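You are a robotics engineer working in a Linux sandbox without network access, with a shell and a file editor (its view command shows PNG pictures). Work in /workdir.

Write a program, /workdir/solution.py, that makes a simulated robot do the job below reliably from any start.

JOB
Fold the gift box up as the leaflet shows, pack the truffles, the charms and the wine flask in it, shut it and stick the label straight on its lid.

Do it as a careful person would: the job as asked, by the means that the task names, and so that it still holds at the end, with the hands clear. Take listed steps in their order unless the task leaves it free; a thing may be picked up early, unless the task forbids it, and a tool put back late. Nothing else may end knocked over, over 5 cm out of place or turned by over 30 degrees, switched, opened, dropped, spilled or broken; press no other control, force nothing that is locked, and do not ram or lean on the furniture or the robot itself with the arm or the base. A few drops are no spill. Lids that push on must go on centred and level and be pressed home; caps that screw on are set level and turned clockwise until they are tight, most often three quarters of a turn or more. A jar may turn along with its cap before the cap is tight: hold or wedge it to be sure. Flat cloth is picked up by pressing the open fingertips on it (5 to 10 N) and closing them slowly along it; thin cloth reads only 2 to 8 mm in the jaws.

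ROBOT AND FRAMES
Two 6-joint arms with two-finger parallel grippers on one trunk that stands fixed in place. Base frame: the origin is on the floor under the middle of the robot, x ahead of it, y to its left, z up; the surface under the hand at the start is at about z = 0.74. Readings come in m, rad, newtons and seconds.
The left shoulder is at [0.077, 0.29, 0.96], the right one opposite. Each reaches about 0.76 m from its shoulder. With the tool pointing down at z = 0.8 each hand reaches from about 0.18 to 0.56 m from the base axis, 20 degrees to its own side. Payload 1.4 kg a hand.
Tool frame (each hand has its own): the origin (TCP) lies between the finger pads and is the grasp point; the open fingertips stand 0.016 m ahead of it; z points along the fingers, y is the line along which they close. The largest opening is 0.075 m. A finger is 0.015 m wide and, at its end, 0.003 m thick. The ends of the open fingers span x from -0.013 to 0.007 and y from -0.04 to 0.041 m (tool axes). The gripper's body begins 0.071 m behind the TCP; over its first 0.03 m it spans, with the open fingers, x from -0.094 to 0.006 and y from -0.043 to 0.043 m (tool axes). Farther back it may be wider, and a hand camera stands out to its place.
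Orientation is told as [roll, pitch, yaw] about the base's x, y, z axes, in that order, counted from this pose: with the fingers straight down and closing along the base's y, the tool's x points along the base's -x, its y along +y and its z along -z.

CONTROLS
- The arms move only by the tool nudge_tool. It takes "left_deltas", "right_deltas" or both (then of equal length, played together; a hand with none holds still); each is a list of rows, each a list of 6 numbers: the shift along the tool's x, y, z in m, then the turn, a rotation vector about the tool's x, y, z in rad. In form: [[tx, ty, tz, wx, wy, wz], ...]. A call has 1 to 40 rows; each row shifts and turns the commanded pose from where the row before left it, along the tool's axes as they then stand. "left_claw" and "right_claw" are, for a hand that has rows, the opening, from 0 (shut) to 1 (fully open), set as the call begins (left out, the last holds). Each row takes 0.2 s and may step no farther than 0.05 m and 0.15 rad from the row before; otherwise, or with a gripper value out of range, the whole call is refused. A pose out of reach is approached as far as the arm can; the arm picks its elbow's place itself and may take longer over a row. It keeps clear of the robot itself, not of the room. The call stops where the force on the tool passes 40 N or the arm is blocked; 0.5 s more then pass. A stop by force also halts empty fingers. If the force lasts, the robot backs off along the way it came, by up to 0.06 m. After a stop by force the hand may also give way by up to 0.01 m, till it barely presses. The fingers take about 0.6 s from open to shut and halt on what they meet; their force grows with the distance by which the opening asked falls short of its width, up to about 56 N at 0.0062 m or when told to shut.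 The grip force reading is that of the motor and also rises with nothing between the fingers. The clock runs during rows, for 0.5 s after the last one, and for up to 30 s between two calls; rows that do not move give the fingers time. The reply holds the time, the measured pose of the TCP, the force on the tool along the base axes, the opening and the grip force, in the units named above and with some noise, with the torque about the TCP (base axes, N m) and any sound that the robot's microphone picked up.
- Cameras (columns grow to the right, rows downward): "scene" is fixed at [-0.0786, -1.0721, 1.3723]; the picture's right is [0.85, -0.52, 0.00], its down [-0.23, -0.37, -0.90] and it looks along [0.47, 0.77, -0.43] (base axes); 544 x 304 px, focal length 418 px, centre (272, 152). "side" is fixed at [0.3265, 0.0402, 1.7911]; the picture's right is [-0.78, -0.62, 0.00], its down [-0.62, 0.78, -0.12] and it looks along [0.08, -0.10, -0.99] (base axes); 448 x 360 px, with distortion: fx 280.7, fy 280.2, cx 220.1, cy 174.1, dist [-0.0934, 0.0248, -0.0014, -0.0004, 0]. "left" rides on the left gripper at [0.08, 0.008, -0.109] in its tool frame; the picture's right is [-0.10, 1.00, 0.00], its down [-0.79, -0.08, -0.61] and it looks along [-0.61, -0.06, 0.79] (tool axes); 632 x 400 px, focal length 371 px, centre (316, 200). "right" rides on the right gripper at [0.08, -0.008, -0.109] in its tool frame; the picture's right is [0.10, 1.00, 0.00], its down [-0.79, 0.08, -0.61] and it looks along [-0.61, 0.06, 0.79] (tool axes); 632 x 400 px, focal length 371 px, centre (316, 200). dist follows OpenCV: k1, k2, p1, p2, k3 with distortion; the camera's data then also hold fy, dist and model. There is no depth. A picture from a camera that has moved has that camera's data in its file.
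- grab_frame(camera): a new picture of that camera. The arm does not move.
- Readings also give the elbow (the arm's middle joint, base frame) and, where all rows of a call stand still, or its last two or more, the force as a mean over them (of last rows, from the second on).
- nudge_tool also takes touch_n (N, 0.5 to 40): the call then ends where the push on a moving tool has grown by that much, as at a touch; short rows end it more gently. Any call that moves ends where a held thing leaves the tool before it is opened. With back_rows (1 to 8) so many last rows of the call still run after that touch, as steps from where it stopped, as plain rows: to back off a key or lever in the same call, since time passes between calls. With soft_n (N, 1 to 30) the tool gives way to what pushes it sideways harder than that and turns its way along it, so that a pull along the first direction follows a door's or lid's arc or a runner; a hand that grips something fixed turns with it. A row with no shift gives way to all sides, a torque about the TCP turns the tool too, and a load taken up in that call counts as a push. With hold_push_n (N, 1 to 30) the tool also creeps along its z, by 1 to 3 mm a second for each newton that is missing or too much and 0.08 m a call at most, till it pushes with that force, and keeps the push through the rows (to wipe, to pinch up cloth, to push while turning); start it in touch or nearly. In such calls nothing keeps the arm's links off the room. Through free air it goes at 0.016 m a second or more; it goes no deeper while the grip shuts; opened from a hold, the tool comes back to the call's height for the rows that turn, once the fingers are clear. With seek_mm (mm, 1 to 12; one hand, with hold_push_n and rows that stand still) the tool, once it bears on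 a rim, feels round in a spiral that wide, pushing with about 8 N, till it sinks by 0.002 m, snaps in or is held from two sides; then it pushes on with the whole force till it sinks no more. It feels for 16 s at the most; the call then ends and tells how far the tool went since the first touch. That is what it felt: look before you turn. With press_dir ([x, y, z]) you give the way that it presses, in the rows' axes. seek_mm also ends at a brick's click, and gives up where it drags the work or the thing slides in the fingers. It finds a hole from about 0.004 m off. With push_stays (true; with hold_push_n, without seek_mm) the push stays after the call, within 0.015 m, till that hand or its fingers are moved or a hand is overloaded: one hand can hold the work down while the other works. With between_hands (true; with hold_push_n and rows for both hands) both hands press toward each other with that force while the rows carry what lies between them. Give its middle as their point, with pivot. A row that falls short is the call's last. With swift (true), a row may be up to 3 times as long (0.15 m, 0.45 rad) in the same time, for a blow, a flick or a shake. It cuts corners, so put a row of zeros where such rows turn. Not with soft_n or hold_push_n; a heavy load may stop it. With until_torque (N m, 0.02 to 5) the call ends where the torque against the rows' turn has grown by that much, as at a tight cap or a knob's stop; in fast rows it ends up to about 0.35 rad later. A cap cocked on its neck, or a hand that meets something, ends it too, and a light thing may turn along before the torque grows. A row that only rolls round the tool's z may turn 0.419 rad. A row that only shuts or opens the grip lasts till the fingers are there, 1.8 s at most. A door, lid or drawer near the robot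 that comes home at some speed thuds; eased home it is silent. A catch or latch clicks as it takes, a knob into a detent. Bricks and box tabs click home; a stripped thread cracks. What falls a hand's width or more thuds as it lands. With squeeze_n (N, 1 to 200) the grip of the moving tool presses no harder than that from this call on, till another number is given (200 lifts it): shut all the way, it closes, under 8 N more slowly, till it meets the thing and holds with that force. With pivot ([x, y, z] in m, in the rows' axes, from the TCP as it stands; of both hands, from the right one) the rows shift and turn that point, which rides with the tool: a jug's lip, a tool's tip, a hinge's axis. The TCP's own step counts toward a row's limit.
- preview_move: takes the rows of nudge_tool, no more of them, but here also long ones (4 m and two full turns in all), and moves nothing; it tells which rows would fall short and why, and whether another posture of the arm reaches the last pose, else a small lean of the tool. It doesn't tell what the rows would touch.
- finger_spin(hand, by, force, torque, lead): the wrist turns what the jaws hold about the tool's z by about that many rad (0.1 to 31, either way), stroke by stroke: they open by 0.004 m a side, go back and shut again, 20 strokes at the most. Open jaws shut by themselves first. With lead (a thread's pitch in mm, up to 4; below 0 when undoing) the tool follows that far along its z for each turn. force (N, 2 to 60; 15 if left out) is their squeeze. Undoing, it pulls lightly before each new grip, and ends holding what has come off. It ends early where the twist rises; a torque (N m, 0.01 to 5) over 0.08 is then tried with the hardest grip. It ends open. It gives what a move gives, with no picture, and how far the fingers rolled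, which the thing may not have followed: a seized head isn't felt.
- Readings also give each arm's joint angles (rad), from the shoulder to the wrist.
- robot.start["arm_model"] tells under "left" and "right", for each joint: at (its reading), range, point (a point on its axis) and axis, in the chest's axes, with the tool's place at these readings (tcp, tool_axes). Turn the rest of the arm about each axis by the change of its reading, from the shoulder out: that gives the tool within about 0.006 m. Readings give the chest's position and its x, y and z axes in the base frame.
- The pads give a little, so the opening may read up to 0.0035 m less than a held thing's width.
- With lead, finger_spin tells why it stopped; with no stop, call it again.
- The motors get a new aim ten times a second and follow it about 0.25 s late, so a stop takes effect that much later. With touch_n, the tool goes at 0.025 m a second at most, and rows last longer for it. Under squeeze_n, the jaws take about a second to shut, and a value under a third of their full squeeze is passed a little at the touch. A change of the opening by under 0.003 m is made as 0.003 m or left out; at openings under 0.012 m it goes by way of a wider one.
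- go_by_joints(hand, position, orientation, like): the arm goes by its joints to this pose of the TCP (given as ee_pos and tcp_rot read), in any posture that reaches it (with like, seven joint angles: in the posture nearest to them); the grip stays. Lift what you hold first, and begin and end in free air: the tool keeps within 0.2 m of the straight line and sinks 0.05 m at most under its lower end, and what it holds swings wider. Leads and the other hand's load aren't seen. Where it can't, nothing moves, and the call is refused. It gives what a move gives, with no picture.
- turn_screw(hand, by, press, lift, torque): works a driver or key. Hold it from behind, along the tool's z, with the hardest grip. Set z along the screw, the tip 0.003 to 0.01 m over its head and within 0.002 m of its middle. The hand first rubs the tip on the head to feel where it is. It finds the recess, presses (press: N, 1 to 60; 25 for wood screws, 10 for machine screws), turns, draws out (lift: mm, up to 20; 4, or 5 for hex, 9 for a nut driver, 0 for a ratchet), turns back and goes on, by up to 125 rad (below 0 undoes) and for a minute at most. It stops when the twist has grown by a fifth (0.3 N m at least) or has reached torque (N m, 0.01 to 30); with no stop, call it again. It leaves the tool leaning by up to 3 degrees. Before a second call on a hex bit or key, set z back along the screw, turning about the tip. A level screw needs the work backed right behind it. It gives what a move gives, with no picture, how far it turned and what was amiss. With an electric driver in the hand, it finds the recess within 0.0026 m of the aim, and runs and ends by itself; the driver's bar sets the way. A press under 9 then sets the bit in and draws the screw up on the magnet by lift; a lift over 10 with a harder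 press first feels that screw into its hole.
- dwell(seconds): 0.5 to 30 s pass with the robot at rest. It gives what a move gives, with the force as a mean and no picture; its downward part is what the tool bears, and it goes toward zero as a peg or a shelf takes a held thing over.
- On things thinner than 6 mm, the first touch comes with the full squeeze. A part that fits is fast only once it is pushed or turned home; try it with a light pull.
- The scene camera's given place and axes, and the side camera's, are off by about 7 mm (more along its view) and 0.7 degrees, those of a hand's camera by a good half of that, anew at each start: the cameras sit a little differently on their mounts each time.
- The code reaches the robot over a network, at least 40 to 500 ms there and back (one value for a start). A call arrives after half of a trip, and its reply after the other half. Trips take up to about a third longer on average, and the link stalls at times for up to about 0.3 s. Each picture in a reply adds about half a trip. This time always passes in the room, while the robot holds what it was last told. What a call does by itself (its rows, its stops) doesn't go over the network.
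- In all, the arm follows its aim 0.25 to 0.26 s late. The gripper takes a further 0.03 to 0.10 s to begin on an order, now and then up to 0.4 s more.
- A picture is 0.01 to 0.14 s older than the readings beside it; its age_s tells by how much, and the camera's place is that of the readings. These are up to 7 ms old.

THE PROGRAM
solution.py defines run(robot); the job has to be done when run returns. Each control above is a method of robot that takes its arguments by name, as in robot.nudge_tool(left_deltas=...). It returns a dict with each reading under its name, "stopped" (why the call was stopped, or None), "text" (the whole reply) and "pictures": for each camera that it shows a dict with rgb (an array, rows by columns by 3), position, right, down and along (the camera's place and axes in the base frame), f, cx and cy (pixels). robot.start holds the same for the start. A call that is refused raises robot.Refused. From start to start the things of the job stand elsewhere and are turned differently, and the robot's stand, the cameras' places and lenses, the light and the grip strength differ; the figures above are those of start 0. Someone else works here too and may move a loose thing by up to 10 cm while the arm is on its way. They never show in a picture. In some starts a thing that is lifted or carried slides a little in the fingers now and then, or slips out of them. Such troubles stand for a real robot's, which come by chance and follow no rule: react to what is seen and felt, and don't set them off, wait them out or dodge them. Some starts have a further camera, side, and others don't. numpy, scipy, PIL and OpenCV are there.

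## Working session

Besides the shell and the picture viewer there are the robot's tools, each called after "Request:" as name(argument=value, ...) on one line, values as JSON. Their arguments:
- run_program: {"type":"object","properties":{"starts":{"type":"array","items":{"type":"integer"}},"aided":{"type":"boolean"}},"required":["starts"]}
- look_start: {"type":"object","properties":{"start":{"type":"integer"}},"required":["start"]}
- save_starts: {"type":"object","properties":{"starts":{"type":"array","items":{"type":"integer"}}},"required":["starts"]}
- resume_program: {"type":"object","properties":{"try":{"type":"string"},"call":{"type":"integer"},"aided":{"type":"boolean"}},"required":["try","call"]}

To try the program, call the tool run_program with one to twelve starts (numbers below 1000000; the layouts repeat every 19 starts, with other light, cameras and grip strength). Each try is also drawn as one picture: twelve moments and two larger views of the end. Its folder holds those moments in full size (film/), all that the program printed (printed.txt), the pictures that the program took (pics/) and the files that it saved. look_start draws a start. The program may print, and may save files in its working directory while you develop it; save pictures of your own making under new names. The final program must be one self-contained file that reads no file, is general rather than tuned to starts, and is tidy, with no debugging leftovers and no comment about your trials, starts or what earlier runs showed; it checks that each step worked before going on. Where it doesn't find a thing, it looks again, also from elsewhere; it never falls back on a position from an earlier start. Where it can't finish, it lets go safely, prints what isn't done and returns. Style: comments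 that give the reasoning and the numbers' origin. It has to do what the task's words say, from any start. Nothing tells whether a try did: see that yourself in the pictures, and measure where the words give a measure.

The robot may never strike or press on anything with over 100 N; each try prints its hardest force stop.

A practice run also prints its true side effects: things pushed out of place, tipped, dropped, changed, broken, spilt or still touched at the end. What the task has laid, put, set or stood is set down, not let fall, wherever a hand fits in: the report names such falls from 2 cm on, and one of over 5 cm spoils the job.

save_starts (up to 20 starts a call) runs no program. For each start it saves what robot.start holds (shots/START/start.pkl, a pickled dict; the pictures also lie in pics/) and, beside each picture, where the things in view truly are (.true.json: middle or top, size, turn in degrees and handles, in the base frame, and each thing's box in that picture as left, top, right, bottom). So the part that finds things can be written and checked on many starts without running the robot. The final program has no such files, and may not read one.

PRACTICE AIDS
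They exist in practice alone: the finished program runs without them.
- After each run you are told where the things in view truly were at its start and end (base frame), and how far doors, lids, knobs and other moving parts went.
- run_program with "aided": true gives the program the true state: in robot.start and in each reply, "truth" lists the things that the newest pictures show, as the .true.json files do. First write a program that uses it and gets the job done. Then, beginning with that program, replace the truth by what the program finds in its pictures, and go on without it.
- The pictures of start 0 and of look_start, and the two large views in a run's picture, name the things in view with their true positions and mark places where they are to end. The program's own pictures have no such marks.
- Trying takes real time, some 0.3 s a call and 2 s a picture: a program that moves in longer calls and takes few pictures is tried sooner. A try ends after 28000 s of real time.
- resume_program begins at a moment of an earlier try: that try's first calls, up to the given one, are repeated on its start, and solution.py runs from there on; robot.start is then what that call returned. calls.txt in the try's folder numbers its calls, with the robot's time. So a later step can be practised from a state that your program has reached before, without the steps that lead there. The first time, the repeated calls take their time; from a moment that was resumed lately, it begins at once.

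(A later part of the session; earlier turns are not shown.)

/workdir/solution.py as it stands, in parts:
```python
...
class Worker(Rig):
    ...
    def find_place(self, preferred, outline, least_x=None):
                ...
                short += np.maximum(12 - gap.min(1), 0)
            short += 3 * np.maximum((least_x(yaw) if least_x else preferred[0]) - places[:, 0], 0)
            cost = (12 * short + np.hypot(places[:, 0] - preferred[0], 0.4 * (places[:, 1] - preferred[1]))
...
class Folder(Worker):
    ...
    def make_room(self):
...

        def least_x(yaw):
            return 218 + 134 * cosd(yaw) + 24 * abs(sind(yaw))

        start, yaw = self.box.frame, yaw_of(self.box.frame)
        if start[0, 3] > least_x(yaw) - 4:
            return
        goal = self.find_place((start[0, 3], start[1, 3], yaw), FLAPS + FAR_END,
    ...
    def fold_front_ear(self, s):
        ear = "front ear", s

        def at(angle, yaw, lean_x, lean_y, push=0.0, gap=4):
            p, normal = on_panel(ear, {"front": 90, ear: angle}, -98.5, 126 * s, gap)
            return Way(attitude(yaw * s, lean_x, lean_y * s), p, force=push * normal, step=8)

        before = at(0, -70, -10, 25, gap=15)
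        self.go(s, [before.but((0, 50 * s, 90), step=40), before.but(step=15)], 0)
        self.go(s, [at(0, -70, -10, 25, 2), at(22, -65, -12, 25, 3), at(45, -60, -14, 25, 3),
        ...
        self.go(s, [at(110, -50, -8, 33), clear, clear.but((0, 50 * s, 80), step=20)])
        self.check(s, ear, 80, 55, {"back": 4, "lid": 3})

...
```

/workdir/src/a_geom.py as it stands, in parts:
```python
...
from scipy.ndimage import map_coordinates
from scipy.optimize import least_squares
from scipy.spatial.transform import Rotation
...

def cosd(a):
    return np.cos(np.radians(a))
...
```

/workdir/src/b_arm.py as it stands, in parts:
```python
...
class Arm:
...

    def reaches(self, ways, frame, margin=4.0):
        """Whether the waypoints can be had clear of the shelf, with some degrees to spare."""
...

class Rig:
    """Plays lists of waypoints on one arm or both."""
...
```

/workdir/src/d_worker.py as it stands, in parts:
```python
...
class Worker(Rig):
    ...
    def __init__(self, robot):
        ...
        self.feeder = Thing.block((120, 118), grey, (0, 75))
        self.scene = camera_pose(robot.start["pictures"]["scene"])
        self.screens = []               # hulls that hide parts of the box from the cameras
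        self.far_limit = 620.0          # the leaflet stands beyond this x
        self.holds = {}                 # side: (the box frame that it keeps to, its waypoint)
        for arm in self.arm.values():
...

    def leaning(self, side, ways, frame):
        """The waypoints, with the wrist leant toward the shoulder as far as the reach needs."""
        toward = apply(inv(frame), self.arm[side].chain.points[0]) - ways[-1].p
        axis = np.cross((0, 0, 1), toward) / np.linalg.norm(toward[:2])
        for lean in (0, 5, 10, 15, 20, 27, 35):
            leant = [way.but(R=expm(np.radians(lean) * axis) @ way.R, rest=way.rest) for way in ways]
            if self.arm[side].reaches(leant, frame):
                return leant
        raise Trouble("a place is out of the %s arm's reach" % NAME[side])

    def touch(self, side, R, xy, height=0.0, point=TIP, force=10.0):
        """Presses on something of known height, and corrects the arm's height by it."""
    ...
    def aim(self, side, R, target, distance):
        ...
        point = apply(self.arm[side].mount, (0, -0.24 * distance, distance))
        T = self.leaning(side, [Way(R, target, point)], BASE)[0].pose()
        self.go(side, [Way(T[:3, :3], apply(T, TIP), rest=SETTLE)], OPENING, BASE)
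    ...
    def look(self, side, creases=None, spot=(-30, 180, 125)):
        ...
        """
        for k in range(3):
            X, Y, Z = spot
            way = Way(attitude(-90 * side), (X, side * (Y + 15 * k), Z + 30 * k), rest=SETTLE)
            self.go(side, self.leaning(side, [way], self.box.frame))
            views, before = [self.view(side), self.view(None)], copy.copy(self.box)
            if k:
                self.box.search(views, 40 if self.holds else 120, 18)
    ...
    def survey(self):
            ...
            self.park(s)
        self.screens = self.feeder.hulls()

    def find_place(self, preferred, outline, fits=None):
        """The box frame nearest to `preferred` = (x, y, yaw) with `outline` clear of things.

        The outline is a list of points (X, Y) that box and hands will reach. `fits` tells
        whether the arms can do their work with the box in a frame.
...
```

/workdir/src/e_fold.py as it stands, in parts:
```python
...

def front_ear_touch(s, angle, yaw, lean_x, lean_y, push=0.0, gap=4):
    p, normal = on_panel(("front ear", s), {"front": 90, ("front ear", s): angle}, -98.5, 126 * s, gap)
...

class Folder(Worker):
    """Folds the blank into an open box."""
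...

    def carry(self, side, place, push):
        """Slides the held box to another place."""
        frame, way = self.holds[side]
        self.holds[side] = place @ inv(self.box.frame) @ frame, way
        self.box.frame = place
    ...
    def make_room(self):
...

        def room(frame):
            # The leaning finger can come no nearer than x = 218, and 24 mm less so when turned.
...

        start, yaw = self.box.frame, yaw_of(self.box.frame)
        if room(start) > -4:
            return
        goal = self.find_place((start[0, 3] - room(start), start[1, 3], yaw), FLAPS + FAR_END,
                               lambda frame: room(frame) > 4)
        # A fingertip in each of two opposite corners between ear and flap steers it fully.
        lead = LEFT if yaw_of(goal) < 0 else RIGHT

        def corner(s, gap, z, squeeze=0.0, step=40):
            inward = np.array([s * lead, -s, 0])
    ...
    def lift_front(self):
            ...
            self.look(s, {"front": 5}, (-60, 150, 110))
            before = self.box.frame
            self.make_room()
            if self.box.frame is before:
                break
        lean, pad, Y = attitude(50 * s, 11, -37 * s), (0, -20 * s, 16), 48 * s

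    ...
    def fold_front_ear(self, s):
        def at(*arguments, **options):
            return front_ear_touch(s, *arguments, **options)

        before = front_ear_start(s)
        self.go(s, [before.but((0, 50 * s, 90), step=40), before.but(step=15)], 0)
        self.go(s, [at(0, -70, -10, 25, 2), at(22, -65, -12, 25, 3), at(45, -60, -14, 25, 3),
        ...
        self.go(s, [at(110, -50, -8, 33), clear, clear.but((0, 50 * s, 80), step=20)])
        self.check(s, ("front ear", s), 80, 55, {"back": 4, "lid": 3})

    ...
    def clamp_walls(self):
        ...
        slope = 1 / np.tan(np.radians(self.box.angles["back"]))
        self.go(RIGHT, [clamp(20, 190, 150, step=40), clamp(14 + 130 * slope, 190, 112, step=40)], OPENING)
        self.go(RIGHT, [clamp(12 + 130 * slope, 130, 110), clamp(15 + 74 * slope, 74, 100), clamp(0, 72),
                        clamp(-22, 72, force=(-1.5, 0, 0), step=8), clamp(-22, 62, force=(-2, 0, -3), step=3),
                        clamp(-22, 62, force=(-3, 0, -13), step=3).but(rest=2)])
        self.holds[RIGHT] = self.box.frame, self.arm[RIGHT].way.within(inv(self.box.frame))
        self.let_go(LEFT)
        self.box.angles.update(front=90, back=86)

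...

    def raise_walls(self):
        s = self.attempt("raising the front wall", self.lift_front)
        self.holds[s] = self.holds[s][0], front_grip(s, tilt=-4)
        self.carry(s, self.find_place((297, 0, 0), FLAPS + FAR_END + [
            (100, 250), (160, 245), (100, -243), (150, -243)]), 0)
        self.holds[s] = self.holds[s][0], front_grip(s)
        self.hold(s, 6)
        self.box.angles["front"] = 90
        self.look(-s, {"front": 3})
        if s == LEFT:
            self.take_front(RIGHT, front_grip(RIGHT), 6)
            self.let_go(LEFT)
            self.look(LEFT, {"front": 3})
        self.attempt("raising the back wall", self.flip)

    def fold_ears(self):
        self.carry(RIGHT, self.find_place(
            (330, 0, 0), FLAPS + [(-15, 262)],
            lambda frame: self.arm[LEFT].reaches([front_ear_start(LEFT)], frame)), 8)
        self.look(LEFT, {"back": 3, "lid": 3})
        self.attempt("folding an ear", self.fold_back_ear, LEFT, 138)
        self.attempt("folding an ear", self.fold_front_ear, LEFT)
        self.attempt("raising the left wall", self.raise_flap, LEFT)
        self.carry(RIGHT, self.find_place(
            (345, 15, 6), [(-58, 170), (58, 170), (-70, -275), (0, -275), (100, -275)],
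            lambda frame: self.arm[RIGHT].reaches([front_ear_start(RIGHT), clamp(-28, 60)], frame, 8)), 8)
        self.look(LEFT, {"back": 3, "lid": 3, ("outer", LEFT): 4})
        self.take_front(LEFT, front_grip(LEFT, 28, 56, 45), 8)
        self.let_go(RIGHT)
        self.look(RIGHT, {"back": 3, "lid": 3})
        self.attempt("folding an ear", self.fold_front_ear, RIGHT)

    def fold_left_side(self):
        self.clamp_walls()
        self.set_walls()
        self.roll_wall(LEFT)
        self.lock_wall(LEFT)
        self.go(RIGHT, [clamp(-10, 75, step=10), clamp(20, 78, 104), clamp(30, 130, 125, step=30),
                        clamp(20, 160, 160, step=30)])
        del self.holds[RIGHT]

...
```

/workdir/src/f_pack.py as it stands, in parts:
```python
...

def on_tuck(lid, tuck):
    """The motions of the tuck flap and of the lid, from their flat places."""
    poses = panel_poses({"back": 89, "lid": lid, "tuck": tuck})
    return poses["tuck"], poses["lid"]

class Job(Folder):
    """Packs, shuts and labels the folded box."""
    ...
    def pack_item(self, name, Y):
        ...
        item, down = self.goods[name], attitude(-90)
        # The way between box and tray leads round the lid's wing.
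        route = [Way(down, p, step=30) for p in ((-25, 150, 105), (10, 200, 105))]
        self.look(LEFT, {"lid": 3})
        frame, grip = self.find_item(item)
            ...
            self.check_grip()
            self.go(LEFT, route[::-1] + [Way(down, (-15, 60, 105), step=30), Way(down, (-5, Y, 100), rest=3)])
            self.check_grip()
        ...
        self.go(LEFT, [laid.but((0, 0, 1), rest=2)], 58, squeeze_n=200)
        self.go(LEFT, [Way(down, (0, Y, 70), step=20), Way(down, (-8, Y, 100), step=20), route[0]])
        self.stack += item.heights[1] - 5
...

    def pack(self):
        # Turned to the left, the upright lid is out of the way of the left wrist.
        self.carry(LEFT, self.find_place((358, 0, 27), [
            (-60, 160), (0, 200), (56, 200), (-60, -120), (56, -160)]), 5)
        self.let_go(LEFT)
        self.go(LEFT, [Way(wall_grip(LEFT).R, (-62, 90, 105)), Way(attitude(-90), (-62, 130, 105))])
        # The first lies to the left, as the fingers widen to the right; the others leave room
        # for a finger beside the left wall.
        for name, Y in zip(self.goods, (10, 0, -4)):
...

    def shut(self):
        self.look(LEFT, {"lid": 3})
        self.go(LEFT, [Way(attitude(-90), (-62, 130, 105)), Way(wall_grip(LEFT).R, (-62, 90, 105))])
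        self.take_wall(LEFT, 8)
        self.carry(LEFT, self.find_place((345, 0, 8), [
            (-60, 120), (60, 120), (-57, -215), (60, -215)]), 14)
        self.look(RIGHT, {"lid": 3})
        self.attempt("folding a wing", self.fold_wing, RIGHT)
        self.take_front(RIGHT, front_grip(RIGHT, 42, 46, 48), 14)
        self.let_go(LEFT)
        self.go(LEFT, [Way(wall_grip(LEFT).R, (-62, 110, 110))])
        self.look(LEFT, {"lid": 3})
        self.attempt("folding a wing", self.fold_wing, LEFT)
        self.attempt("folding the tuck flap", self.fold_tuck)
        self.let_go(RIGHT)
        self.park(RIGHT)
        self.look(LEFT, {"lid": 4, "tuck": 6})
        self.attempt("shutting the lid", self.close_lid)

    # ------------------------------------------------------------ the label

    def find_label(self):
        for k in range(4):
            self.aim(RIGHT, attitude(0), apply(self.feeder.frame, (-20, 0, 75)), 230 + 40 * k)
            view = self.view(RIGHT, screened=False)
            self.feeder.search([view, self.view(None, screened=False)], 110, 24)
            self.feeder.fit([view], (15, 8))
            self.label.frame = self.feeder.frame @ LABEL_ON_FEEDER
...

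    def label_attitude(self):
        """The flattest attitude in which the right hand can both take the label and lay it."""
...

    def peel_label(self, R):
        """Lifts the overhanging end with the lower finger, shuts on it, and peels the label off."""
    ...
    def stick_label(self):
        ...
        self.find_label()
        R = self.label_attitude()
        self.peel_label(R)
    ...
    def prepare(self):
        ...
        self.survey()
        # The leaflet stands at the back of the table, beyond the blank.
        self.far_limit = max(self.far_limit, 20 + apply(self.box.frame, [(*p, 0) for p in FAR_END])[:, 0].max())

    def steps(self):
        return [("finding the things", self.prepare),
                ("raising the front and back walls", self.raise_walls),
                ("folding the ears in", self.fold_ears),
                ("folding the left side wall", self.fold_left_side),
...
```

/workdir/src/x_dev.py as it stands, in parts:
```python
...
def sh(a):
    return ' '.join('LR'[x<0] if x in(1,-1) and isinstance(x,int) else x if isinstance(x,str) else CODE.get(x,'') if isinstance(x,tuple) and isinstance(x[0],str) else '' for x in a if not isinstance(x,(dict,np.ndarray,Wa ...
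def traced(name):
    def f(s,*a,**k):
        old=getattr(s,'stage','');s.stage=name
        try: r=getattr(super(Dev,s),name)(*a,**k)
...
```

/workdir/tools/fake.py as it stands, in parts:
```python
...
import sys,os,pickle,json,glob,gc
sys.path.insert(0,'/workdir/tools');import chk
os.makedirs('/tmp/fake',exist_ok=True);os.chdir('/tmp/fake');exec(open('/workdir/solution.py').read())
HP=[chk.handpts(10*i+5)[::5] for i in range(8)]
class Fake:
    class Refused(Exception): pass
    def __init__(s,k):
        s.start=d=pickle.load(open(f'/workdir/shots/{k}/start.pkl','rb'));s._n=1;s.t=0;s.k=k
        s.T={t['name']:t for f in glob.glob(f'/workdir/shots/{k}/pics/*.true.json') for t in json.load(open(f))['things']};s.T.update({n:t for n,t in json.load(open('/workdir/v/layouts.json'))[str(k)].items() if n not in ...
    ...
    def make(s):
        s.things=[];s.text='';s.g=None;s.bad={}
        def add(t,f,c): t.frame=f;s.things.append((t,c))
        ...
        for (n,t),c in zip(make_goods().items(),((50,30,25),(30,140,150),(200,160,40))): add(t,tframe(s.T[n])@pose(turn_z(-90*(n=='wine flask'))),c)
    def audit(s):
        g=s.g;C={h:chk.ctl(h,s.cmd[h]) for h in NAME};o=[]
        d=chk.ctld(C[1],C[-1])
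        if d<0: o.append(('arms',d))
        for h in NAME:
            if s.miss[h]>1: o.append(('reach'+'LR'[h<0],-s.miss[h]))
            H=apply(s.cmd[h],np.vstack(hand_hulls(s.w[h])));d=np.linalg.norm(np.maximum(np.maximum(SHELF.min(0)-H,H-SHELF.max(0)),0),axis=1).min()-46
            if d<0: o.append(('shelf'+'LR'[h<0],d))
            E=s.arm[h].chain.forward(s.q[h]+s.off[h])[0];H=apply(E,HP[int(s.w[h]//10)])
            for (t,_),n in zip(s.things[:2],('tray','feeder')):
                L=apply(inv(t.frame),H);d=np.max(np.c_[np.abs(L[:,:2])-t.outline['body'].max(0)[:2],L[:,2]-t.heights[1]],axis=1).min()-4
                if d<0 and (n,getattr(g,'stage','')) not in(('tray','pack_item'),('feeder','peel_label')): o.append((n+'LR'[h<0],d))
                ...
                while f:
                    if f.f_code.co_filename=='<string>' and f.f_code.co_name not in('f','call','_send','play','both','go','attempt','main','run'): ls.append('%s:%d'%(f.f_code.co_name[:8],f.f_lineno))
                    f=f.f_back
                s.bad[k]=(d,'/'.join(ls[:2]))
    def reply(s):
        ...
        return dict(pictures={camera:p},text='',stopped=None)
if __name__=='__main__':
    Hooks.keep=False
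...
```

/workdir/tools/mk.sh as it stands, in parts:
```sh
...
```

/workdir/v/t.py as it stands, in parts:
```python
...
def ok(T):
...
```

```bash
cd /workdir && tools/mk.sh dev/j1.py; sed -i "s#os.makedirs('/tmp/fake',exist_ok=True);os.chdir('/tmp/fake');exec(open('/workdir/solution.py').read())#D_='/tmp/fake'+os.environ.get('FD','');os.makedirs(D_,exist_ok=True);os.chdir(D_);exec(open('/workdir/solution.py').read())#" tools/fake.py
cat > tools/fakeall.sh <<'E'
#!/bin/sh
cd /workdir; export OMP_NUM_THREADS=1 OPENBLAS_NUM_THREADS=1
(python3 tools/fake.py 0 1 2 3 4 5 6 7 8 > /tmp/f1.txt 2>&1 &  FD=2 python3 tools/fake.py 9 10 11 12 13 14 15 16 17 18 > /tmp/f2.txt 2>&1; wait); cat /tmp/f1.txt /tmp/f2.txt | cut -c1-260
E
chmod +x tools/fakeall.sh; time tools/fakeall.sh
```

```text
0 t=712 shelfR-3@flip:1178/raise_wa:1340 trayL-1@fold_bac:1194/fold_ear:1347 shelfL-31@roll_wal:1292/fold_lef:1362 shelfR-3@roll_wal:1297/fold_rig:1375 shelfR-2@lock_wal:1308/fold_rig:1376
STOP sticking the label on the label is out of reach
1 t=644 shelfL-15@touch:787/lift_fro:1138 shelfR-3@flip:1178/raise_wa:1340 reachR-10@clamp_wa:1252/fold_lef:1360 shelfL-32@roll_wal:1292/fold_lef:1362 reachR-10@look:835/look:1759 shelfR0@roll_wal:1297/fold_rig:1375 shelfL-2@hold:1042/take:1038
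2 t=715 shelfL-6@touch:787/lift_fro:1138 shelfL-7@carry:1062/fold_rig:1369 shelfL-15@fold_lef:1364 reachR-1@clamp_wa:1252/fold_lef:1360 shelfL-46@roll_wal:1292/fold_lef:1362 shelfL-19@lock_wal:1308/fold_lef:1363 reachR-1@look:835/look:1759 feederR-4@fold_bac:1
STOP raising the front and back walls raising the front wall: a place is out of the right arm's reach
3 t=190 shelfR-1@withdraw:771/raise_wa:1328
4 t=759 shelfR-37@touch:787/lift_fro:1138 arms-53@carry:1062/raise_wa:1330 arms-65@hold:1042/raise_wa:1333 trayL-46@flip:1172/raise_wa:1340 trayL-5@fold_bac:1194/fold_ear:1347 trayL-5@raise_fl:1234/fold_ear:1349 reachR-9@clamp_wa:1252/fold_lef:1360 shelfL-29@r
STOP sticking the label on the label is out of reach
5 t=641 arms-2@lift_fro:1133/raise_wa:1328 shelfR-11@hold:1042/fold_rig:1378 shelfR-13@flip:1178/raise_wa:1340 shelfL-1@fold_fro:1208/fold_ear:1348 reachR-11@clamp_wa:1252/fold_lef:1360 shelfL-24@roll_wal:1292/fold_lef:1362 reachR-11@look:835/look:1759 shelfR-
6 t=708 shelfL-33@roll_wal:1292/fold_lef:1362 shelfL0@hold:1042/take:1038 shelfL0@seat_wal:1322/fold_rig:1380
7 t=700 reachR-16@clamp_wa:1252/fold_lef:1360 shelfL-32@roll_wal:1292/fold_lef:1362 reachR-15@look:835/look:1759
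8 t=694 shelfL-11@roll_wal:1292/fold_lef:1362 shelfR-1@lay_labe:1624/stick_la:1643
9 t=699 arms-4@lift_fro:1133/raise_wa:1328 arms-51@carry:1062/fold_ear:1343 arms-24@look:835/look:1759 trayL-4@fold_bac:1194/fold_ear:1347 trayL-3@raise_fl:1234/fold_ear:1349 reachR-2@clamp_wa:1252/fold_lef:1360 shelfL-28@roll_wal:1292/fold_lef:1362 shelfL-18@
10 t=714 reachR-923@look:835/look:1759 shelfR0@roll_wal:1292/fold_rig:1375 reachL-13@close_li:1540/shut:1570
11 t=694 shelfL-6@carry:1062/raise_wa:1330 shelfL-7@hold:1042/take:1038 shelfL0@fold_fro:1208/fold_ear:1348 reachR-11@clamp_wa:1252/fold_lef:1360 shelfL-22@roll_wal:1292/fold_lef:1362 reachR-11@look:835/look:1759 reachL-8@close_li:1540/shut:1570 shelfR-2@lay_l
STOP sticking the label on the label is out of reach
12 t=659 shelfL-3@touch:787/lift_fro:1138
STOP sticking the label on the label is out of reach
13 t=647 shelfR-5@hold:1042/take:1038 shelfR-11@flip:1178/raise_wa:1340 reachR-7@clamp_wa:1252/fold_lef:1360 shelfL-10@roll_wal:1292/fold_lef:1362 reachR-7@look:835/look:1759
STOP sticking the label on the label is out of reach
14 t=629 shelfR-10@touch:787/lift_fro:1138 reachR-21@clamp_wa:1252/fold_lef:1360 shelfL-21@roll_wal:1292/fold_lef:1362 reachR-20@look:835/look:1759
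15 t=718 shelfL-4@touch:787/lift_fro:1138 shelfR-3@flip:1178/raise_wa:1340 reachR-5@clamp_wa:1252/fold_lef:1360 shelfL-19@roll_wal:1292/fold_lef:1362 reachR-5@look:835/look:1759 shelfR-1@lay_labe:1624/stick_la:1643
16 t=740 shelfR-20@touch:787/lift_fro:1138 feederR-12@clamp_wa:1253/fold_lef:1360 feederR-12@look:835/look:1759 feederR-12@roll_wal:1292/fold_lef:1362 feederR-12@lock_wal:1305/fold_lef:1363 feederR-14@fold_lef:1364 reachR-922@look:835/look:1759 trayL-78@park:7
STOP sticking the label on the label isn't found
17 t=653 trayL-55@flip:1172/raise_wa:1340 reachL-4@flip:1175/raise_wa:1340 trayL-4@fold_bac:1194/fold_ear:1347 reachR-335@clamp_wa:1252/fold_lef:1360 reachR-195@set_wall:1274/fold_lef:1361 shelfL-11@roll_wal:1292/fold_lef:1362 reachR-521@aim:820/find_lab:1576 
18 t=708 shelfL-11@touch:787/lift_fro:1138 shelfR-5@flip:1178/raise_wa:1340 shelfL-9@roll_wal:1292/fold_lef:1362 shelfR-2@roll_wal:1297/fold_rig:1375 shelfR0@lock_wal:1308/fold_rig:1376
real	6m53.528s
user	12m43.710s
sys	0m11.432s
```

```bash
cd /workdir && python3 - <<'E'
p='tools/fake.py';s=open(p).read()
s=s.replace("if __name__=='__main__':\n","""if not os.environ.get('VIS'):
    class V0: pass
    def cal(g):
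        r=g.robot;g.box.frame=r.box.frame
        for h,a in g.arm.items(): a.offsets=r.off[h].copy();a.rebase(a.told)
        g.park(1,-1)
    def surv(g): r=g.robot;g.tray.frame,g.feeder.frame=r.things[0][0].frame,r.things[1][0].frame;g.screens=g.feeder.hulls()
    def view(g,side,*a,**k):
        v=V0();v.hide=lambda *a:0;v.pivot=apply(g.arm[side or 1].true(),TIP);G[0]=g;return v
    G=[0];Worker.calibrate=cal;Worker.survey=surv;Hooks.view=view
    def srch(t,*a,**k):
        g=G[0];r=g.robot
        for (u,_),w in zip(r.things,[g.tray,g.feeder,g.label,*g.goods.values()]):
            if w is t and not(t is g.label and g.stage=='x'): t.frame=u.frame.copy()
        return 1
    Thing.search=srch;Thing.fit=lambda *a,**k:1;Thing.measure=lambda *a:0
    fp=Worker.find_place
    def fp2(g,*a): f=fp(g,*a);g.robot.places.append('%d,%d,%d'%tuple(xyy(f).round()));return f
    Worker.find_place=fp2
if __name__=='__main__':
""")
s=s.replace("s.bad={}","s.bad={};s.places=[]")
s=s.replace("print(k,'t=%.0f'%r.t,","print(k,'t=%.0f'%r.t,*r.places,'\\n    ',")
s=s.replace("'%s%d@%s'%(a[1],*b) for a,b in r.bad.items()","'%s%d@%s'%(a[1],*b) for a,b in r.bad.items() if b[0]<=-1")
s=s.replace("'/'.join(ls[:2]))","'/'.join(ls[:1+(ls[0][:4] in('look','touc','hold','carr','take','aim:','park','let_'))]))").replace("'attempt','main','run')","'attempt','main','run') and f.f_lineno<XL")
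s=s.replace("class Fake:","XL=open('/workdir/solution.py').read().split('import pickle,sys')[0].count('\\n')\nclass Fake:")
open(p,'w').write(s)
E
time python3 tools/fake.py 7 1 10 17 3
```

```text
7 t=647 295,-5,0 330,0,0 345,15,6 325,70,0 360,0,27 345,0,9 
     trayL-5@flip:1175 trayL-8@fold_bac:1194 trayL-15@raise_fl:1234 reachR-14@clamp_wa:1252 shelfL-9@roll_wal:1292 reachR-14@look:835/fold_rig:1372
STOP sticking the label on the label is out of reach
1 t=602 350,-35,-36 290,-60,0 330,-75,0 345,15,6 325,60,0 360,-15,27 345,0,9 
     shelfL-16@touch:787/lift_fro:1138 shelfL-3@carry:1062/raise_wa:1330 shelfR-4@flip:1178 trayL-18@raise_fl:1234 reachR-8@clamp_wa:1252 shelfL-12@roll_wal:1292 trayL-2@roll_wal:1292 reachR-8@look:835/fold_rig:1372 shelfL-7@pack:1478
10 t=671 345,-55,-36 295,-50,0 330,-50,0 345,15,6 325,60,0 360,0,27 345,0,9 
     trayL-2@flip:1172 trayL-17@raise_fl:1234 shelfL-5@roll_wal:1292 shelfR-2@peel_lab:1603
17 t=658 305,-155,0 330,35,0 350,-85,6 330,-15,0 355,0,27 345,-40,9 
     arms-70@carry:1062/fold_ear:1343 arms-26@look:835/fold_ear:1346 trayL-38@fold_bac:1194 trayL-6@raise_fl:1238
STOP raising the front and back walls raising the front wall: a place is out of the right arm's reach
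3 t=137 345,-85,-36 
     
real	1m26.162s
user	1m26.152s
sys	0m0.156s
```

```bash
cd /workdir && cat > v/t22.py <<'E'
import sys;sys.path.insert(0,'/workdir/tools')
from off import *
ims=[]
for k in (10,12,3,1,16,15,18,4):
    d=pickle.load(open(f'shots/{k}/start.pkl','rb'));acc=np.zeros((360,300,3),'u1')
    X,Y=np.meshgrid(np.arange(150,900,2.5),np.arange(-500,400,2.5),indexing='xy');P=np.dstack([X,Y,X*0+740])
    n='side' if 'side' in d['pictures'] else 'scene';p=d['pictures'][n];v=View(p,camera_pose(p),(0,0,0),None);uv=v.project(P.reshape(-1,3)).reshape(*X.shape,2).astype('f4')
    im=cv2.remap(v.rgb,uv[...,0],uv[...,1],cv2.INTER_LINEAR)[::-1,:,::-1].clip(0,255).astype('u1').copy()
    for x in(600,700): im[::4,int((x-150)/2.5)]=(255,255,0)
    cv2.putText(im,'%d %s'%(k,n),(3,14),0,.5,(0,255,255),1);ims.append(im)
sheet(ims)
E
python3 v/t22.py
```

```text
(no output)
```

View /workdir/v/a.png

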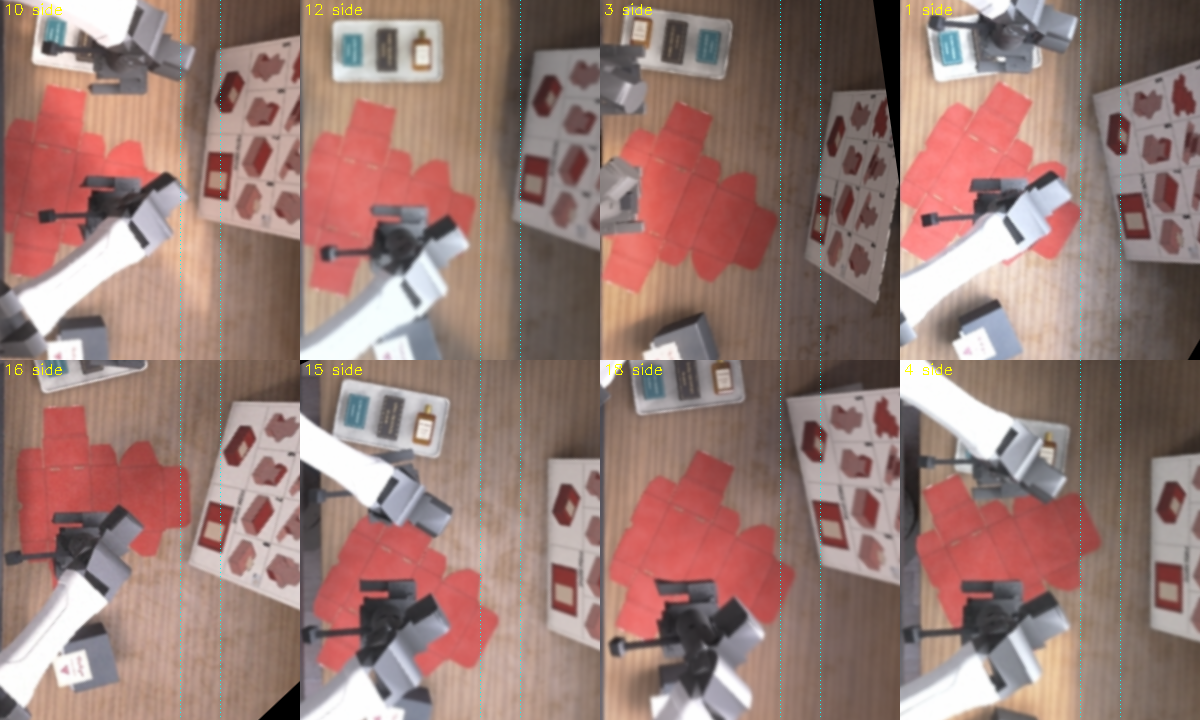

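```bash
cd /workdir && python3 - <<'E'
p='src/a_geom.py';s=open(p).read()
s=s.replace("import least_squares","import least_squares, minimize")
s=s.replace('''def cosd(a):''','''def clearance(points, block):
    """How far the nearest point keeps outside an upright block, given by its corners."""
    beyond = np.maximum(block.min(0) - points, points - block.max(0))
    return (np.linalg.norm(np.maximum(beyond, 0), axis=1) + np.minimum(beyond.max(1), 0)).min()


def cosd(a):''')
open(p,'w').write(s)
p='src/b_arm.py';s=open(p).read()
a=s.index("    def reaches(");b=s.index("class Rig:")
s=s[:a]+'''    def aimed(self, way, q):
        """The readings to ask for: the soft joints must be aimed past a point to push on it."""
        wrench = np.r_[way.force, np.cross(way.R @ way.point, way.force)]
        return q + self.chain.forward(q)[1].T @ wrench / STIFFNESS - self.offsets

    def command(self, way):
        self.q_told, _ = self.chain.inverse(pose(None, -self.shift) @ way.pose(), self.q_told)
        return self.chain.forward(self.aimed(way, self.q_told))[0]

    def shortfall(self, ways, frame, margin=4.0):
        """By about how many mm the waypoints are out of reach, or too near the shelf.

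        `margin` is the degrees that each joint is to have to spare.
        """
        q, (low, high), worst = self.chain.at, self.chain.range.T, 0.0
        hand = np.vstack(hand_hulls(40))
        for way in ways:
            way = way.within(frame)
            q, miss = self.chain.inverse(way.pose(), q)
            both = np.array([q, self.aimed(way, q)])
            spare = np.degrees(np.minimum(both - low, high - both).min())
            near = clearance(apply(self.chain.forward(both[1])[0], hand), SHELF)
            worst = max(worst, miss - 0.5 + 3 * max(margin - spare, 0), SHELF_GAP - near)
        return worst

    def reaches(self, ways, frame, margin=4.0):
        return self.shortfall(ways, frame, margin) <= 0


'''+s[b:]
open(p,'w').write(s)

p='src/d_worker.py';s=open(p).read()
s=s.replace("        self.far_limit = 620.0          # the leaflet stands beyond this x\n","        self.room = [0.0, 1e3]          # x between which the table is free\n")
s=s.replace('''        self.screens = self.feeder.hulls()
''','''        self.screens = self.feeder.hulls()
        # The table reaches at least as near as the things on it. The leaflet stands at its back.
        x = np.vstack(self.box.hulls())[:, 0]
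        self.room = [min(x.min(), np.vstack(self.tray.hulls() + self.screens)[:, 0].min()),
                     max(x.max() + 20, 665)]
''')
a=s.index("    def find_place(")
s=s[:a]+'''    # ------------------------------------------------------------ choosing where to work

    def rehearse(self, work):
        """Plays `work` on a stand-in that only takes notes, in the box's frame.

        Gives each hand's waypoints, and points that the hands will sweep.
        """
        ways, widths, swept = {s: [] for s in NAME}, {s: 40 for s in NAME}, []

        def note(paths, opening=None, frame=None, **_):
            stand_in.clicks += 1
            widths.update(opening or {})
            for s, path in paths.items() if frame is None else ():
                hand = np.vstack([(a + b) / 2 for hull in hand_hulls(widths[s])
                                  for a, b in itertools.combinations_with_replacement(hull, 2)])
                swept.extend(apply(way.pose(), hand) for way in path)
                ways[s] += path

        stand_in = copy.copy(self)
        stand_in.box, stand_in.holds, stand_in.both = copy.copy(self.box), dict(self.holds), note
        stand_in.wait = stand_in.touch = stand_in.look = lambda *_, **__: []
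        work(stand_in)
        return ways, np.vstack(swept)

    def find_place(self, preferred, work):
        """The box frame nearest to `preferred` = (x, y, yaw) in which `work` can be done."""
        ways, swept = self.rehearse(work)
        swept = np.unique(4 * np.round(swept[swept[:, 2] < 90] / 4), axis=0)
        card = np.vstack([apply(T, self.box.rim[name][:, 0])
                          for name, T in panel_poses(self.box.angles).items()])
        # The goods stand 25 mm high on the tray, and the label overhangs the feeder by 23.
        blocks = [(self.tray.frame, corners((-135, 135), (-75, 75), (-99, 12))),
                  (self.tray.frame, corners((-112, 112), (-55, 55), (-99, 25))),
                  (self.feeder.frame, corners((-83, 60), (-60, 60), (-99, 76)))]

        def cost(place):
            frame = planar(*place)
            short = [self.arm[s].shortfall(ways[s], frame, 6) for s in NAME]
            short += [8 - clearance(apply(inv(T) @ frame, np.vstack([swept, card])), block)
                      for T, block in blocks]
            short += [min(self.room[0], 270) - apply(frame, self.box.outline["floor"])[:, 0].min(),
                      apply(frame, card)[:, 0].max() - self.room[1]]
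            return 10 * np.maximum(short, 0).sum() + np.linalg.norm((place - preferred) * (1, 0.4, 2.5))

        start = np.array([preferred[0] + 15, self.box.frame[1, 3], preferred[2]])
        simplex = start + np.vstack([(0, 0, 0), np.diag([25, 40, 8])])
        return planar(*minimize(cost, start, method="Nelder-Mead", options={
            "initial_simplex": simplex, "xatol": 2, "fatol": 4, "maxfev": 90}).x)
'''
s=s.replace('''        for k in range(3):
            X, Y, Z = spot
            way = Way(attitude(-90 * side), (X, side * (Y + 15 * k), Z + 30 * k), rest=SETTLE)
            self.go(side, self.leaning(side, [way], self.box.frame))
''','''        for k in range(3):
            X, Y, Z = spot
            ways = [Way(attitude(-90 * side), (X + ahead, side * (Y + 15 * k), Z + 30 * k), rest=SETTLE)
                    for ahead in (0, 25, 50, 80)]
            self.go(side, [self.leaning(side, ways, self.box.frame)])
''')
a=s.index("    def leaning(");b=s.index("    def touch(")
s=s[:a]+'''    def leaning(self, side, ways, frame):
        """The first of the waypoints that is in reach, with the wrist leant toward the shoulder if need be."""
        for lean, way in itertools.product((0, 5, 10, 15, 20, 27, 35), ways):
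            toward = apply(inv(frame), self.arm[side].chain.points[0]) - way.p
            axis = np.cross((0, 0, 1), toward) / np.linalg.norm(toward[:2])
            leant = way.but(R=expm(np.radians(lean) * axis) @ way.R, rest=way.rest)
            if self.arm[side].reaches([leant], frame):
                return leant
        raise Trouble("a place is out of the %s arm's reach" % NAME[side])

'''+s[b:]
s=s.replace("T = self.leaning(side, [Way(R, target, point)], BASE)[0].pose()","""ways = [Way(turn_z(turn) @ R, target, point) for turn in (0, 20, -20)]
        T = self.leaning(side, ways, BASE).pose()""")
open(p,'w').write(s)

p='src/e_fold.py';s=open(p).read()
a=s.index("def front_ear_touch");b=s.index("class Folder")
s=s[:a]+s[b:]
s=s.replace('''        def at(*arguments, **options):
            return front_ear_touch(s, *arguments, **options)

        before = front_ear_start(s)
''','''        ear = "front ear", s

        def at(angle, yaw, lean_x, lean_y, push=0.0, gap=4):
            p, normal = on_panel(ear, {"front": 90, ear: angle}, -98.5, 126 * s, gap)
            return Way(attitude(yaw * s, lean_x, lean_y * s), p, force=push * normal, step=8)

        before = at(0, -70, -10, 25, gap=15)
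''').replace('self.check(s, ("front ear", s), 80','self.check(s, ear, 80')
s=s.replace('''    def carry(self, side, place, push):
        """Slides the held box to another place."""
        frame, way = self.holds[side]
''','''    def carry(self, side, preferred, work, push):
        """Slides the held box to a place that suits `work`, near `preferred` = (x, y, yaw)."""
        place, (frame, way) = self.find_place(preferred, work), self.holds[side]
        beside = (0, -150 * side, 0)
        if np.linalg.norm(apply(place, beside) - apply(self.box.frame, beside)) > 30:
            self.park(-side)
''')
a=s.index("        def room(frame):");b=s.index("        # A fingertip in each")
s=s[:a]+'''        start, yaw = self.box.frame, yaw_of(self.box.frame)
        if short(yaw) < start[0, 3] + 4:
            return
        # Askew, the blank is shorter from front to back.
        for turned in yaw + np.copysign(np.arange(0, 30, 3), yaw):
            goal = planar(short(turned) + 4, start[1, 3], turned)
            if apply(goal, self.box.outline["tuck"])[:, 0].max() < self.room[1]:
                break
'''+s[b:]
s=s.replace('''        start, yaw = self.box.frame, yaw_of(self.box.frame)
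        if short(yaw)''','''        def least_x(yaw):
            # The leaning finger gets no nearer than x = 218, and turned not even so near.
            return 218 + 134 * cosd(yaw) + 24 * abs(sind(yaw))

        start, yaw = self.box.frame, yaw_of(self.box.frame)
        if short(yaw)''').replace("short(yaw)","least_x(yaw)").replace("short(turned)","least_x(turned)")
s=s.replace('''            before = self.box.frame
            self.make_room()
''','''            before = self.box.frame
            if k:       # the last push fell short, so the leaflet may be in the way
                self.room[1] = apply(before, self.box.outline["tuck"])[:, 0].max()
            self.make_room()
''')
s=s.replace('''        self.go(RIGHT, [clamp(12 + 130 * slope, 130, 110), clamp(15 + 74 * slope, 74, 100), clamp(0, 72),
                        clamp(-22, 72, force=(-1.5, 0, 0), step=8), clamp(-22, 62, force=(-2, 0, -3), step=3),
                        clamp(-22, 62, force=(-3, 0, -13), step=3).but(rest=2)])
        self.holds[RIGHT] = self.box.frame, self.arm[RIGHT].way.within(inv(self.box.frame))
''','''        way = clamp(-22, 62, force=(-3, 0, -13), step=3)
        self.go(RIGHT, [clamp(12 + 130 * slope, 130, 110), clamp(15 + 74 * slope, 74, 100), clamp(0, 72),
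                        clamp(-22, 72, force=(-1.5, 0, 0), step=8), way.but(force=(-2, 0, -3)), way.but(rest=2)])
        self.holds[RIGHT] = self.box.frame, way
''')
a=s.index("    def raise_walls(self):")
s=s[:a]+'''    def raise_walls(self):
        s = self.attempt("raising the front wall", self.lift_front)

        def work(job):
            job.holds[s] = job.holds[s][0], front_grip(s)
            job.hold(s, 6)
            job.box.angles["front"] = 90
            job.look(-s, {"front": 3})
            if s == LEFT:
                job.take_front(RIGHT, front_grip(RIGHT), 6)
                job.let_go(LEFT)
                job.look(LEFT, {"front": 3})
            job.attempt("raising the back wall", job.flip)

        self.holds[s] = self.holds[s][0], front_grip(s, tilt=-4)
        self.carry(s, (310, -20, 0), work, 0)
        work(self)

    def fold_left_ears(self):
        def work(job):
            job.look(LEFT, {"back": 3, "lid": 3})
            job.attempt("folding an ear", job.fold_back_ear, LEFT, 138)
            job.attempt("folding an ear", job.fold_front_ear, LEFT)
            job.attempt("raising the left wall", job.raise_flap, LEFT)

        self.carry(RIGHT, (330, -10, 0), work, 8)
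        work(self)

    def fold_left_side(self):
        def work(job):
            job.look(LEFT, {"back": 3, "lid": 3, ("outer", LEFT): 4})
            job.take_front(LEFT, front_grip(LEFT, 28, 56, 45), 8)
            job.let_go(RIGHT)
            job.look(RIGHT, {"back": 3, "lid": 3})
            job.attempt("folding an ear", job.fold_front_ear, RIGHT)
            job.clamp_walls()
            job.set_walls()
            job.roll_wall(LEFT)
            job.lock_wall(LEFT)
            job.go(RIGHT, [clamp(-10, 75, step=10), clamp(20, 78, 104), clamp(30, 130, 125, step=30),
                           clamp(20, 160, 160, step=30)])
            del job.holds[RIGHT]
            job.box.angles.update(front=83, back=83)

        self.carry(RIGHT, (345, 0, 3), work, 8)
        work(self)

    def fold_right_side(self):
        def work(job):
            job.look(RIGHT, {"front": 3, "back": 3, "lid": 4})
            job.attempt("folding an ear", job.fold_back_ear, RIGHT, 146)
            job.attempt("raising the right wall", job.raise_flap, RIGHT)
            job.roll_wall(RIGHT)
            job.lock_wall(RIGHT)
            for s in NAME:
                job.hold(-s, 8)
                job.let_go(s)
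                job.seat_wall(s)
                if s == LEFT:
                    job.take_wall(s, 8)
            job.box.angles.update(front=89, back=89, lid=0)

        self.carry(LEFT, (330, 50, 0), work, 8)
        work(self)
        self.park(RIGHT)
'''
open(p,'w').write(s)

p='src/f_pack.py';s=open(p).read()
a=s.index("    def pack(self):");b=s.index("        self.let_go(LEFT)\n        self.go(LEFT, [Way(wall_grip(LEFT).R, (-62, 90, 105)), Way(attitude(-90)")
s=s[:a]+'''    def pack(self):
        def work(job):
            job.let_go(LEFT)
            job.go(LEFT, PACK_ROUTE + [PACK_ROUTE[-1].but((0, 0, -100))])

        # Turned to the left, the upright lid is out of the way of the left wrist.
        self.carry(LEFT, (358, 0, 27), work, 5)
'''+s[b:]
s=s.replace('''        # The way between box and tray leads round the lid's wing.
        route = [Way(down, p, step=30) for p in ((-25, 150, 105), (10, 200, 105))]
''','')
s=s.replace("route[::-1] + [Way(down, (-15, 60, 105), step=30), Way(down, (-5, Y, 100), rest=3)]","PACK_ROUTE[:-1] + [Way(down, (-5, Y, 100), rest=3)]")
s=s.replace("step=20), route[0]])","step=20), PACK_ROUTE[1]])")
s=s.replace('''

def on_tuck''','''# The way from the tray into the box leads round the lid's wing.
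PACK_ROUTE = [Way(attitude(-90), p, step=30)
              for p in ((10, 200, 105), (-25, 150, 105), (-15, 60, 105), (0, 0, 105))]


def on_tuck''')
a=s.index("    def shut(self):");b=s.index("    # ------------------------------------------------------------ the label")
s=s[:a]+'''    def shut(self):
        def work(job):
            job.look(RIGHT, {"lid": 3})
            job.attempt("folding a wing", job.fold_wing, RIGHT)
            job.take_front(RIGHT, front_grip(RIGHT, 42, 46, 48), 14)
            job.let_go(LEFT)
            job.go(LEFT, [Way(wall_grip(LEFT).R, (-62, 110, 110))])
            job.look(LEFT, {"lid": 3})
            job.attempt("folding a wing", job.fold_wing, LEFT)
            job.attempt("folding the tuck flap", job.fold_tuck)
            job.let_go(RIGHT)
            job.park(RIGHT)
            job.look(LEFT, {"lid": 4, "tuck": 6})
            job.attempt("shutting the lid", job.close_lid)

        def work_and_label(job):        # the shut box can't be gripped to move it again
            work(job)
            job.go(RIGHT, [way.within(LABEL_PLACE) for way in label_ways(R)])

        R = self.label_attitude([self.feeder.frame @ LABEL_ON_FEEDER])
        self.look(LEFT, {"lid": 3})
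        self.go(LEFT, [Way(attitude(-90), (-62, 130, 105)), Way(wall_grip(LEFT).R, (-62, 90, 105))])
        self.take_wall(LEFT, 8)
        self.carry(LEFT, (345, 0, 8), work_and_label, 14)
        work(self)

'''+s[b:]
a=s.index("    def label_attitude");b=s.index("    def peel_label")
s=s[:a]+'''    def label_attitude(self, frames):
        """The flattest attitude in which the right hand can handle the label in these frames."""
        best = np.inf
        for pitch, heading in itertools.product((52, 58, 64, 70), (0, 12, -12, 24, -24)):
            z, x = turn_z(heading)[:, 0], -turn_z(heading)[:, 1]
            R = expm([0, np.radians(pitch), 0]) @ np.c_[x, np.cross(z, x), z]
            short = max(self.arm[RIGHT].shortfall(label_ways(R), frame) for frame in frames)
            if short < best:
                best, choice = short, R
        self.lab = round(best), round(np.degrees(np.arcsin(-choice[2, 2]))), round(np.degrees(np.arcsin(choice[1, 2])))
        return choice

'''+s[b:]
s=s.replace("R = self.label_attitude()","R = self.label_attitude([self.label.frame, self.box.frame @ LABEL_PLACE])")
s=s.replace('''class Job(Folder)''','''def label_ways(R):
    """The outermost of the waypoints by which the label is peeled off or laid on."""
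    return [Way(R, p) for p in ((-66, 0, 40), (-52, 0, 0), (-22, 0, 0), (20, 0, 90))]


class Job(Folder)''')
a=s.index("        # The leaflet stands at the back");b=s.index("    def steps(")
s=s[:a]+"\n"+s[b:]
s=s.replace('("folding the ears in", self.fold_ears)','("folding the ears in", self.fold_left_ears)')
open(p,'w').write(s)

p='src/x_dev.py';s=open(p).read()
s=s.replace("        old=getattr(s,'stage','');s.stage=name","        if 'both' in s.__dict__: return getattr(super(Dev,s),name)(*a,**k)\n        old=getattr(s,'stage','');s.stage=name")
s=s.replace("(dict,np.ndarray,Way,Thing,list))","(dict,np.ndarray,Way,Thing,list)) and not callable(x)")
open(p,'w').write(s)
p='tools/fake.py';s=open(p).read()
s=s.replace("g.screens=g.feeder.hulls()\n","g.screens=g.feeder.hulls();x=np.vstack(g.box.hulls())[:,0];g.room=[min(x.min(),np.vstack(g.tray.hulls()+g.screens)[:,0].min()),max(x.max()+20,665)]\n    tch=Worker.touch\n    def touch(g,s,*a,**k): tch(g,s,*a,**k);g.arm[s].shift[:]=0\n    Worker.touch=touch\n")
s=s.replace("*r.places,","*r.places,getattr(r.g,'lab',''),")
s=s.replace("d=np.max(np.c_[","d=99 if getattr(g,'stage','')=='x' else np.max(np.c_[")
s=s.replace("    def audit(s):\n        g=s.g;","    def audit(s):\n        s.na=getattr(s,'na',0)+1\n        if s.na%2: return\n        g=s.g;")
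s=s.replace("E=s.arm[h].chain.forward(s.q[h]+s.off[h])[0];H=apply(E,HP[int(s.w[h]//10)])","E=s.arm[h].chain.forward(s.q[h]+s.off[h])[0];H=apply(E,HP[int(s.w[h]//10)]);H[:,2]+=max(0,740-H[:,2].min())")
s=s.replace("axis=1).min()-4\n","axis=1).min()-2\n")
open(p,'w').write(s)
E
tools/mk.sh dev/j1.py; time python3 tools/fake.py 7
```

```text
7 t=646 310,-21,0 329,-6,0 345,1,3 331,66,0 358,-1,27 353,50,9 (0, 52, 0) 
     reachR-14@clamp_wa:1290 reachR-14@withdraw:784
real	0m50.806s
user	0m50.804s
sys	0m0.048s
```

```bash
cd /workdir && python3 - <<'E'
p='src/e_fold.py';s=open(p).read()
s=s.replace('''        self.go(RIGHT, [clamp(20, 190, 150, step=40), clamp(14''','''        self.go(RIGHT, [HALF_TURNED, clamp(20, 190, 150, step=40), clamp(14''')
s=s.replace("clamp(20, 160, 160, step=30)])","clamp(20, 160, 160, step=30), HALF_TURNED])")
s=s.replace('''class Folder(''','''# Between clamping and looking the right wrist makes half a turn, and has only one way round.
HALF_TURNED = Way(attitude(0, 0, -30), (0, -175, 165))


class Folder(''')
open(p,'w').write(s)
p='src/d_worker.py';s=open(p).read()
s=s.replace("                ways[s] += path\n","""                for way in path:
                    if not ways[s] or way.but(step=25).rows_from(ways[s][-1]) > 1:
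                        ways[s].append(way)
""")
open(p,'w').write(s)
E
tools/mk.sh dev/j1.py; time tools/fakeall.sh
```

```text
0 t=664 327,-37,0 330,-63,1 346,2,3 330,51,0 362,2,26 364,82,12 (0, 50, -12) 
     
1 t=680 313,-55,0 333,-93,-2 345,1,3 330,50,0 358,-1,27 342,10,9 (161, 59, -24) 
     shelfL-23@touch:800/lift_fro:1179 reachR-7@withdraw:784
2 t=667 310,-17,0 334,-10,-2 345,9,1 330,113,-3 362,-1,27 349,42,9 (0, 52, 0) 
     shelfL-4@touch:800/lift_fro:1179
3 t=680 310,-22,0 329,-61,2 345,1,3 334,56,1 358,0,27 342,8,10 (124, 59, -24) 
     reachR-2@peel_lab:1682 shelfR-1@peel_lab:1677 reachR-6@withdraw:784
4 t=650 316,-141,0 326,-180,0 337,-84,2 329,-6,2 356,-13,27 341,-6,11 (0, 51, -24) 
     shelfR-37@touch:800/lift_fro:1179 reachR-4@fold_win:1556
5 t=662 312,-60,0 334,-105,0 344,0,3 337,48,1 358,-1,27 346,15,10 (204, 59, -24) 
     arms-1@lift_fro:1174 arms-3@lock_wal:1349 reachR-6@peel_lab:1682 reachR-6@lay_labe:1689 reachR-10@withdraw:784
6 t=664 327,-34,0 331,-64,-1 346,-1,2 330,49,0 362,-1,27 342,14,10 (0, 52, 0) 
     
7 t=646 311,-19,0 330,-10,0 345,-1,3 330,65,0 358,1,27 353,41,10 (0, 52, 0) 
     reachR-15@withdraw:784
8 t=650 309,-43,-1 331,-75,-2 345,-1,3 330,49,0 358,0,27 342,10,9 (0, 52, 0) 
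     
9 t=653 327,-76,0 336,-120,-3 350,3,2 339,49,-2 377,11,23 355,45,10 (0, 52, 0) 
     arms-11@lift_fro:1174
10 t=680 308,-26,0 331,-65,2 345,-1,3 330,51,0 358,-1,27 338,11,10 (10, 59, -24) 
     
11 t=658 310,-21,0 330,-10,0 346,0,3 329,63,-1 365,1,26 354,69,12 (0, 50, -12) 
     reachR-7@fold_win:1556 reachR-10@withdraw:784
12 t=680 310,-54,0 331,-101,2 345,0,3 330,49,0 358,0,27 343,13,9 (59, 59, -24) 
     shelfL-5@touch:800/lift_fro:1179
13 t=662 310,-37,0 330,-65,3 345,0,3 330,49,0 358,0,27 343,11,10 (76, 46, -24) 
     reachR-5@withdraw:784
14 t=645 310,-17,0 330,-7,0 345,1,4 330,101,1 358,1,27 334,9,10 (31, 59, -24) 
     shelfR-9@touch:800/lift_fro:1179 feederR-2@clamp_wa:1298 feederR-2@look:850/set_wall:1310 reachR-7@withdraw:784
15 t=664 309,-65,0 326,-101,1 345,0,3 330,48,0 358,1,27 345,27,11 (0, 52, 0) 
     shelfL-17@touch:800/lift_fro:1179 reachR-2@withdraw:784
16 t=665 310,-20,0 330,-10,0 345,2,3 331,90,1 358,0,27 347,28,10 (0, 67, -12) 
     shelfR-5@touch:800/lift_fro:1179 reachR-8@withdraw:784
17 t=672 335,-148,5 333,-153,2 346,-41,2 334,-6,0 366,-35,27 341,-12,9 (0, 50, -12) 
     reachL-3@find_ite:1497
18 t=672 311,-21,-1 331,-20,0 344,0,3 331,51,0 359,0,27 344,15,10 (8, 59, -24) 
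     shelfL-12@touch:800/lift_fro:1179
real	6m28.259s
user	12m23.347s
sys	0m0.315s
```

```bash
cd /workdir && grep -l preview dev/*.py; grep -h -B6 -A6 preview dev/h1.py dev/h2.py 2>/dev/null | cut -c1-220 | head -30; grep -h "body" runs/*/dbg.txt runs/*/printed.txt | cut -c1-330 | sort | uniq | head -4
```

```text
dev/e6.py
dev/f6.py
dev/h1.py
    g.stage='near2';g.play({1:[Way(attitude(-90),(0,0,60),rest=2).within(T)]});g.view(1)
    if abs(g.truth['gift box']['centre'][0]-.268)<.003:
        g.park(-1)
        for lean,w,yaw in((4,40,0),(17,40,0),(17,40,-30)):
            R=turn_z(yaw)@attitude(-90,-lean);pad=(0,-w/2,16);g.go(1,[Way(R,(300,20,TABLE_Z+40),pad)],w,I);a=g.arm[1];P=[a.told,a.command(Way(R,(300,20,TABLE_Z),pad))]
            P+=[a.command(Way(R,(x,20,TABLE_Z),pad)) for x in range(260,119,-5)]
            dbg(lean,yaw,robot.preview_move(left_deltas=g._rows(P))['text'][:330])
   !! ["left hand out of reach, approached as far as the arm can: row 1 (row 1: the arm would meet the robot's body; short by 0.003 m and 0.0 rad)"]
   !! ["left hand out of reach, approached as far as the arm can: row 1 (row 1: the arm would meet the robot's body; short by 0.004 m and 0.0 rad)"]
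   !! ["left hand out of reach, approached as far as the arm can: row 1 (row 1: the arm would meet the robot's body; short by 0.005 m and 0.0 rad)"]
   !! ["left hand out of reach, approached as far as the arm can: row 1 (row 1: the arm would meet the robot's body; short by 0.012 m and 0.0 rad)"]
```

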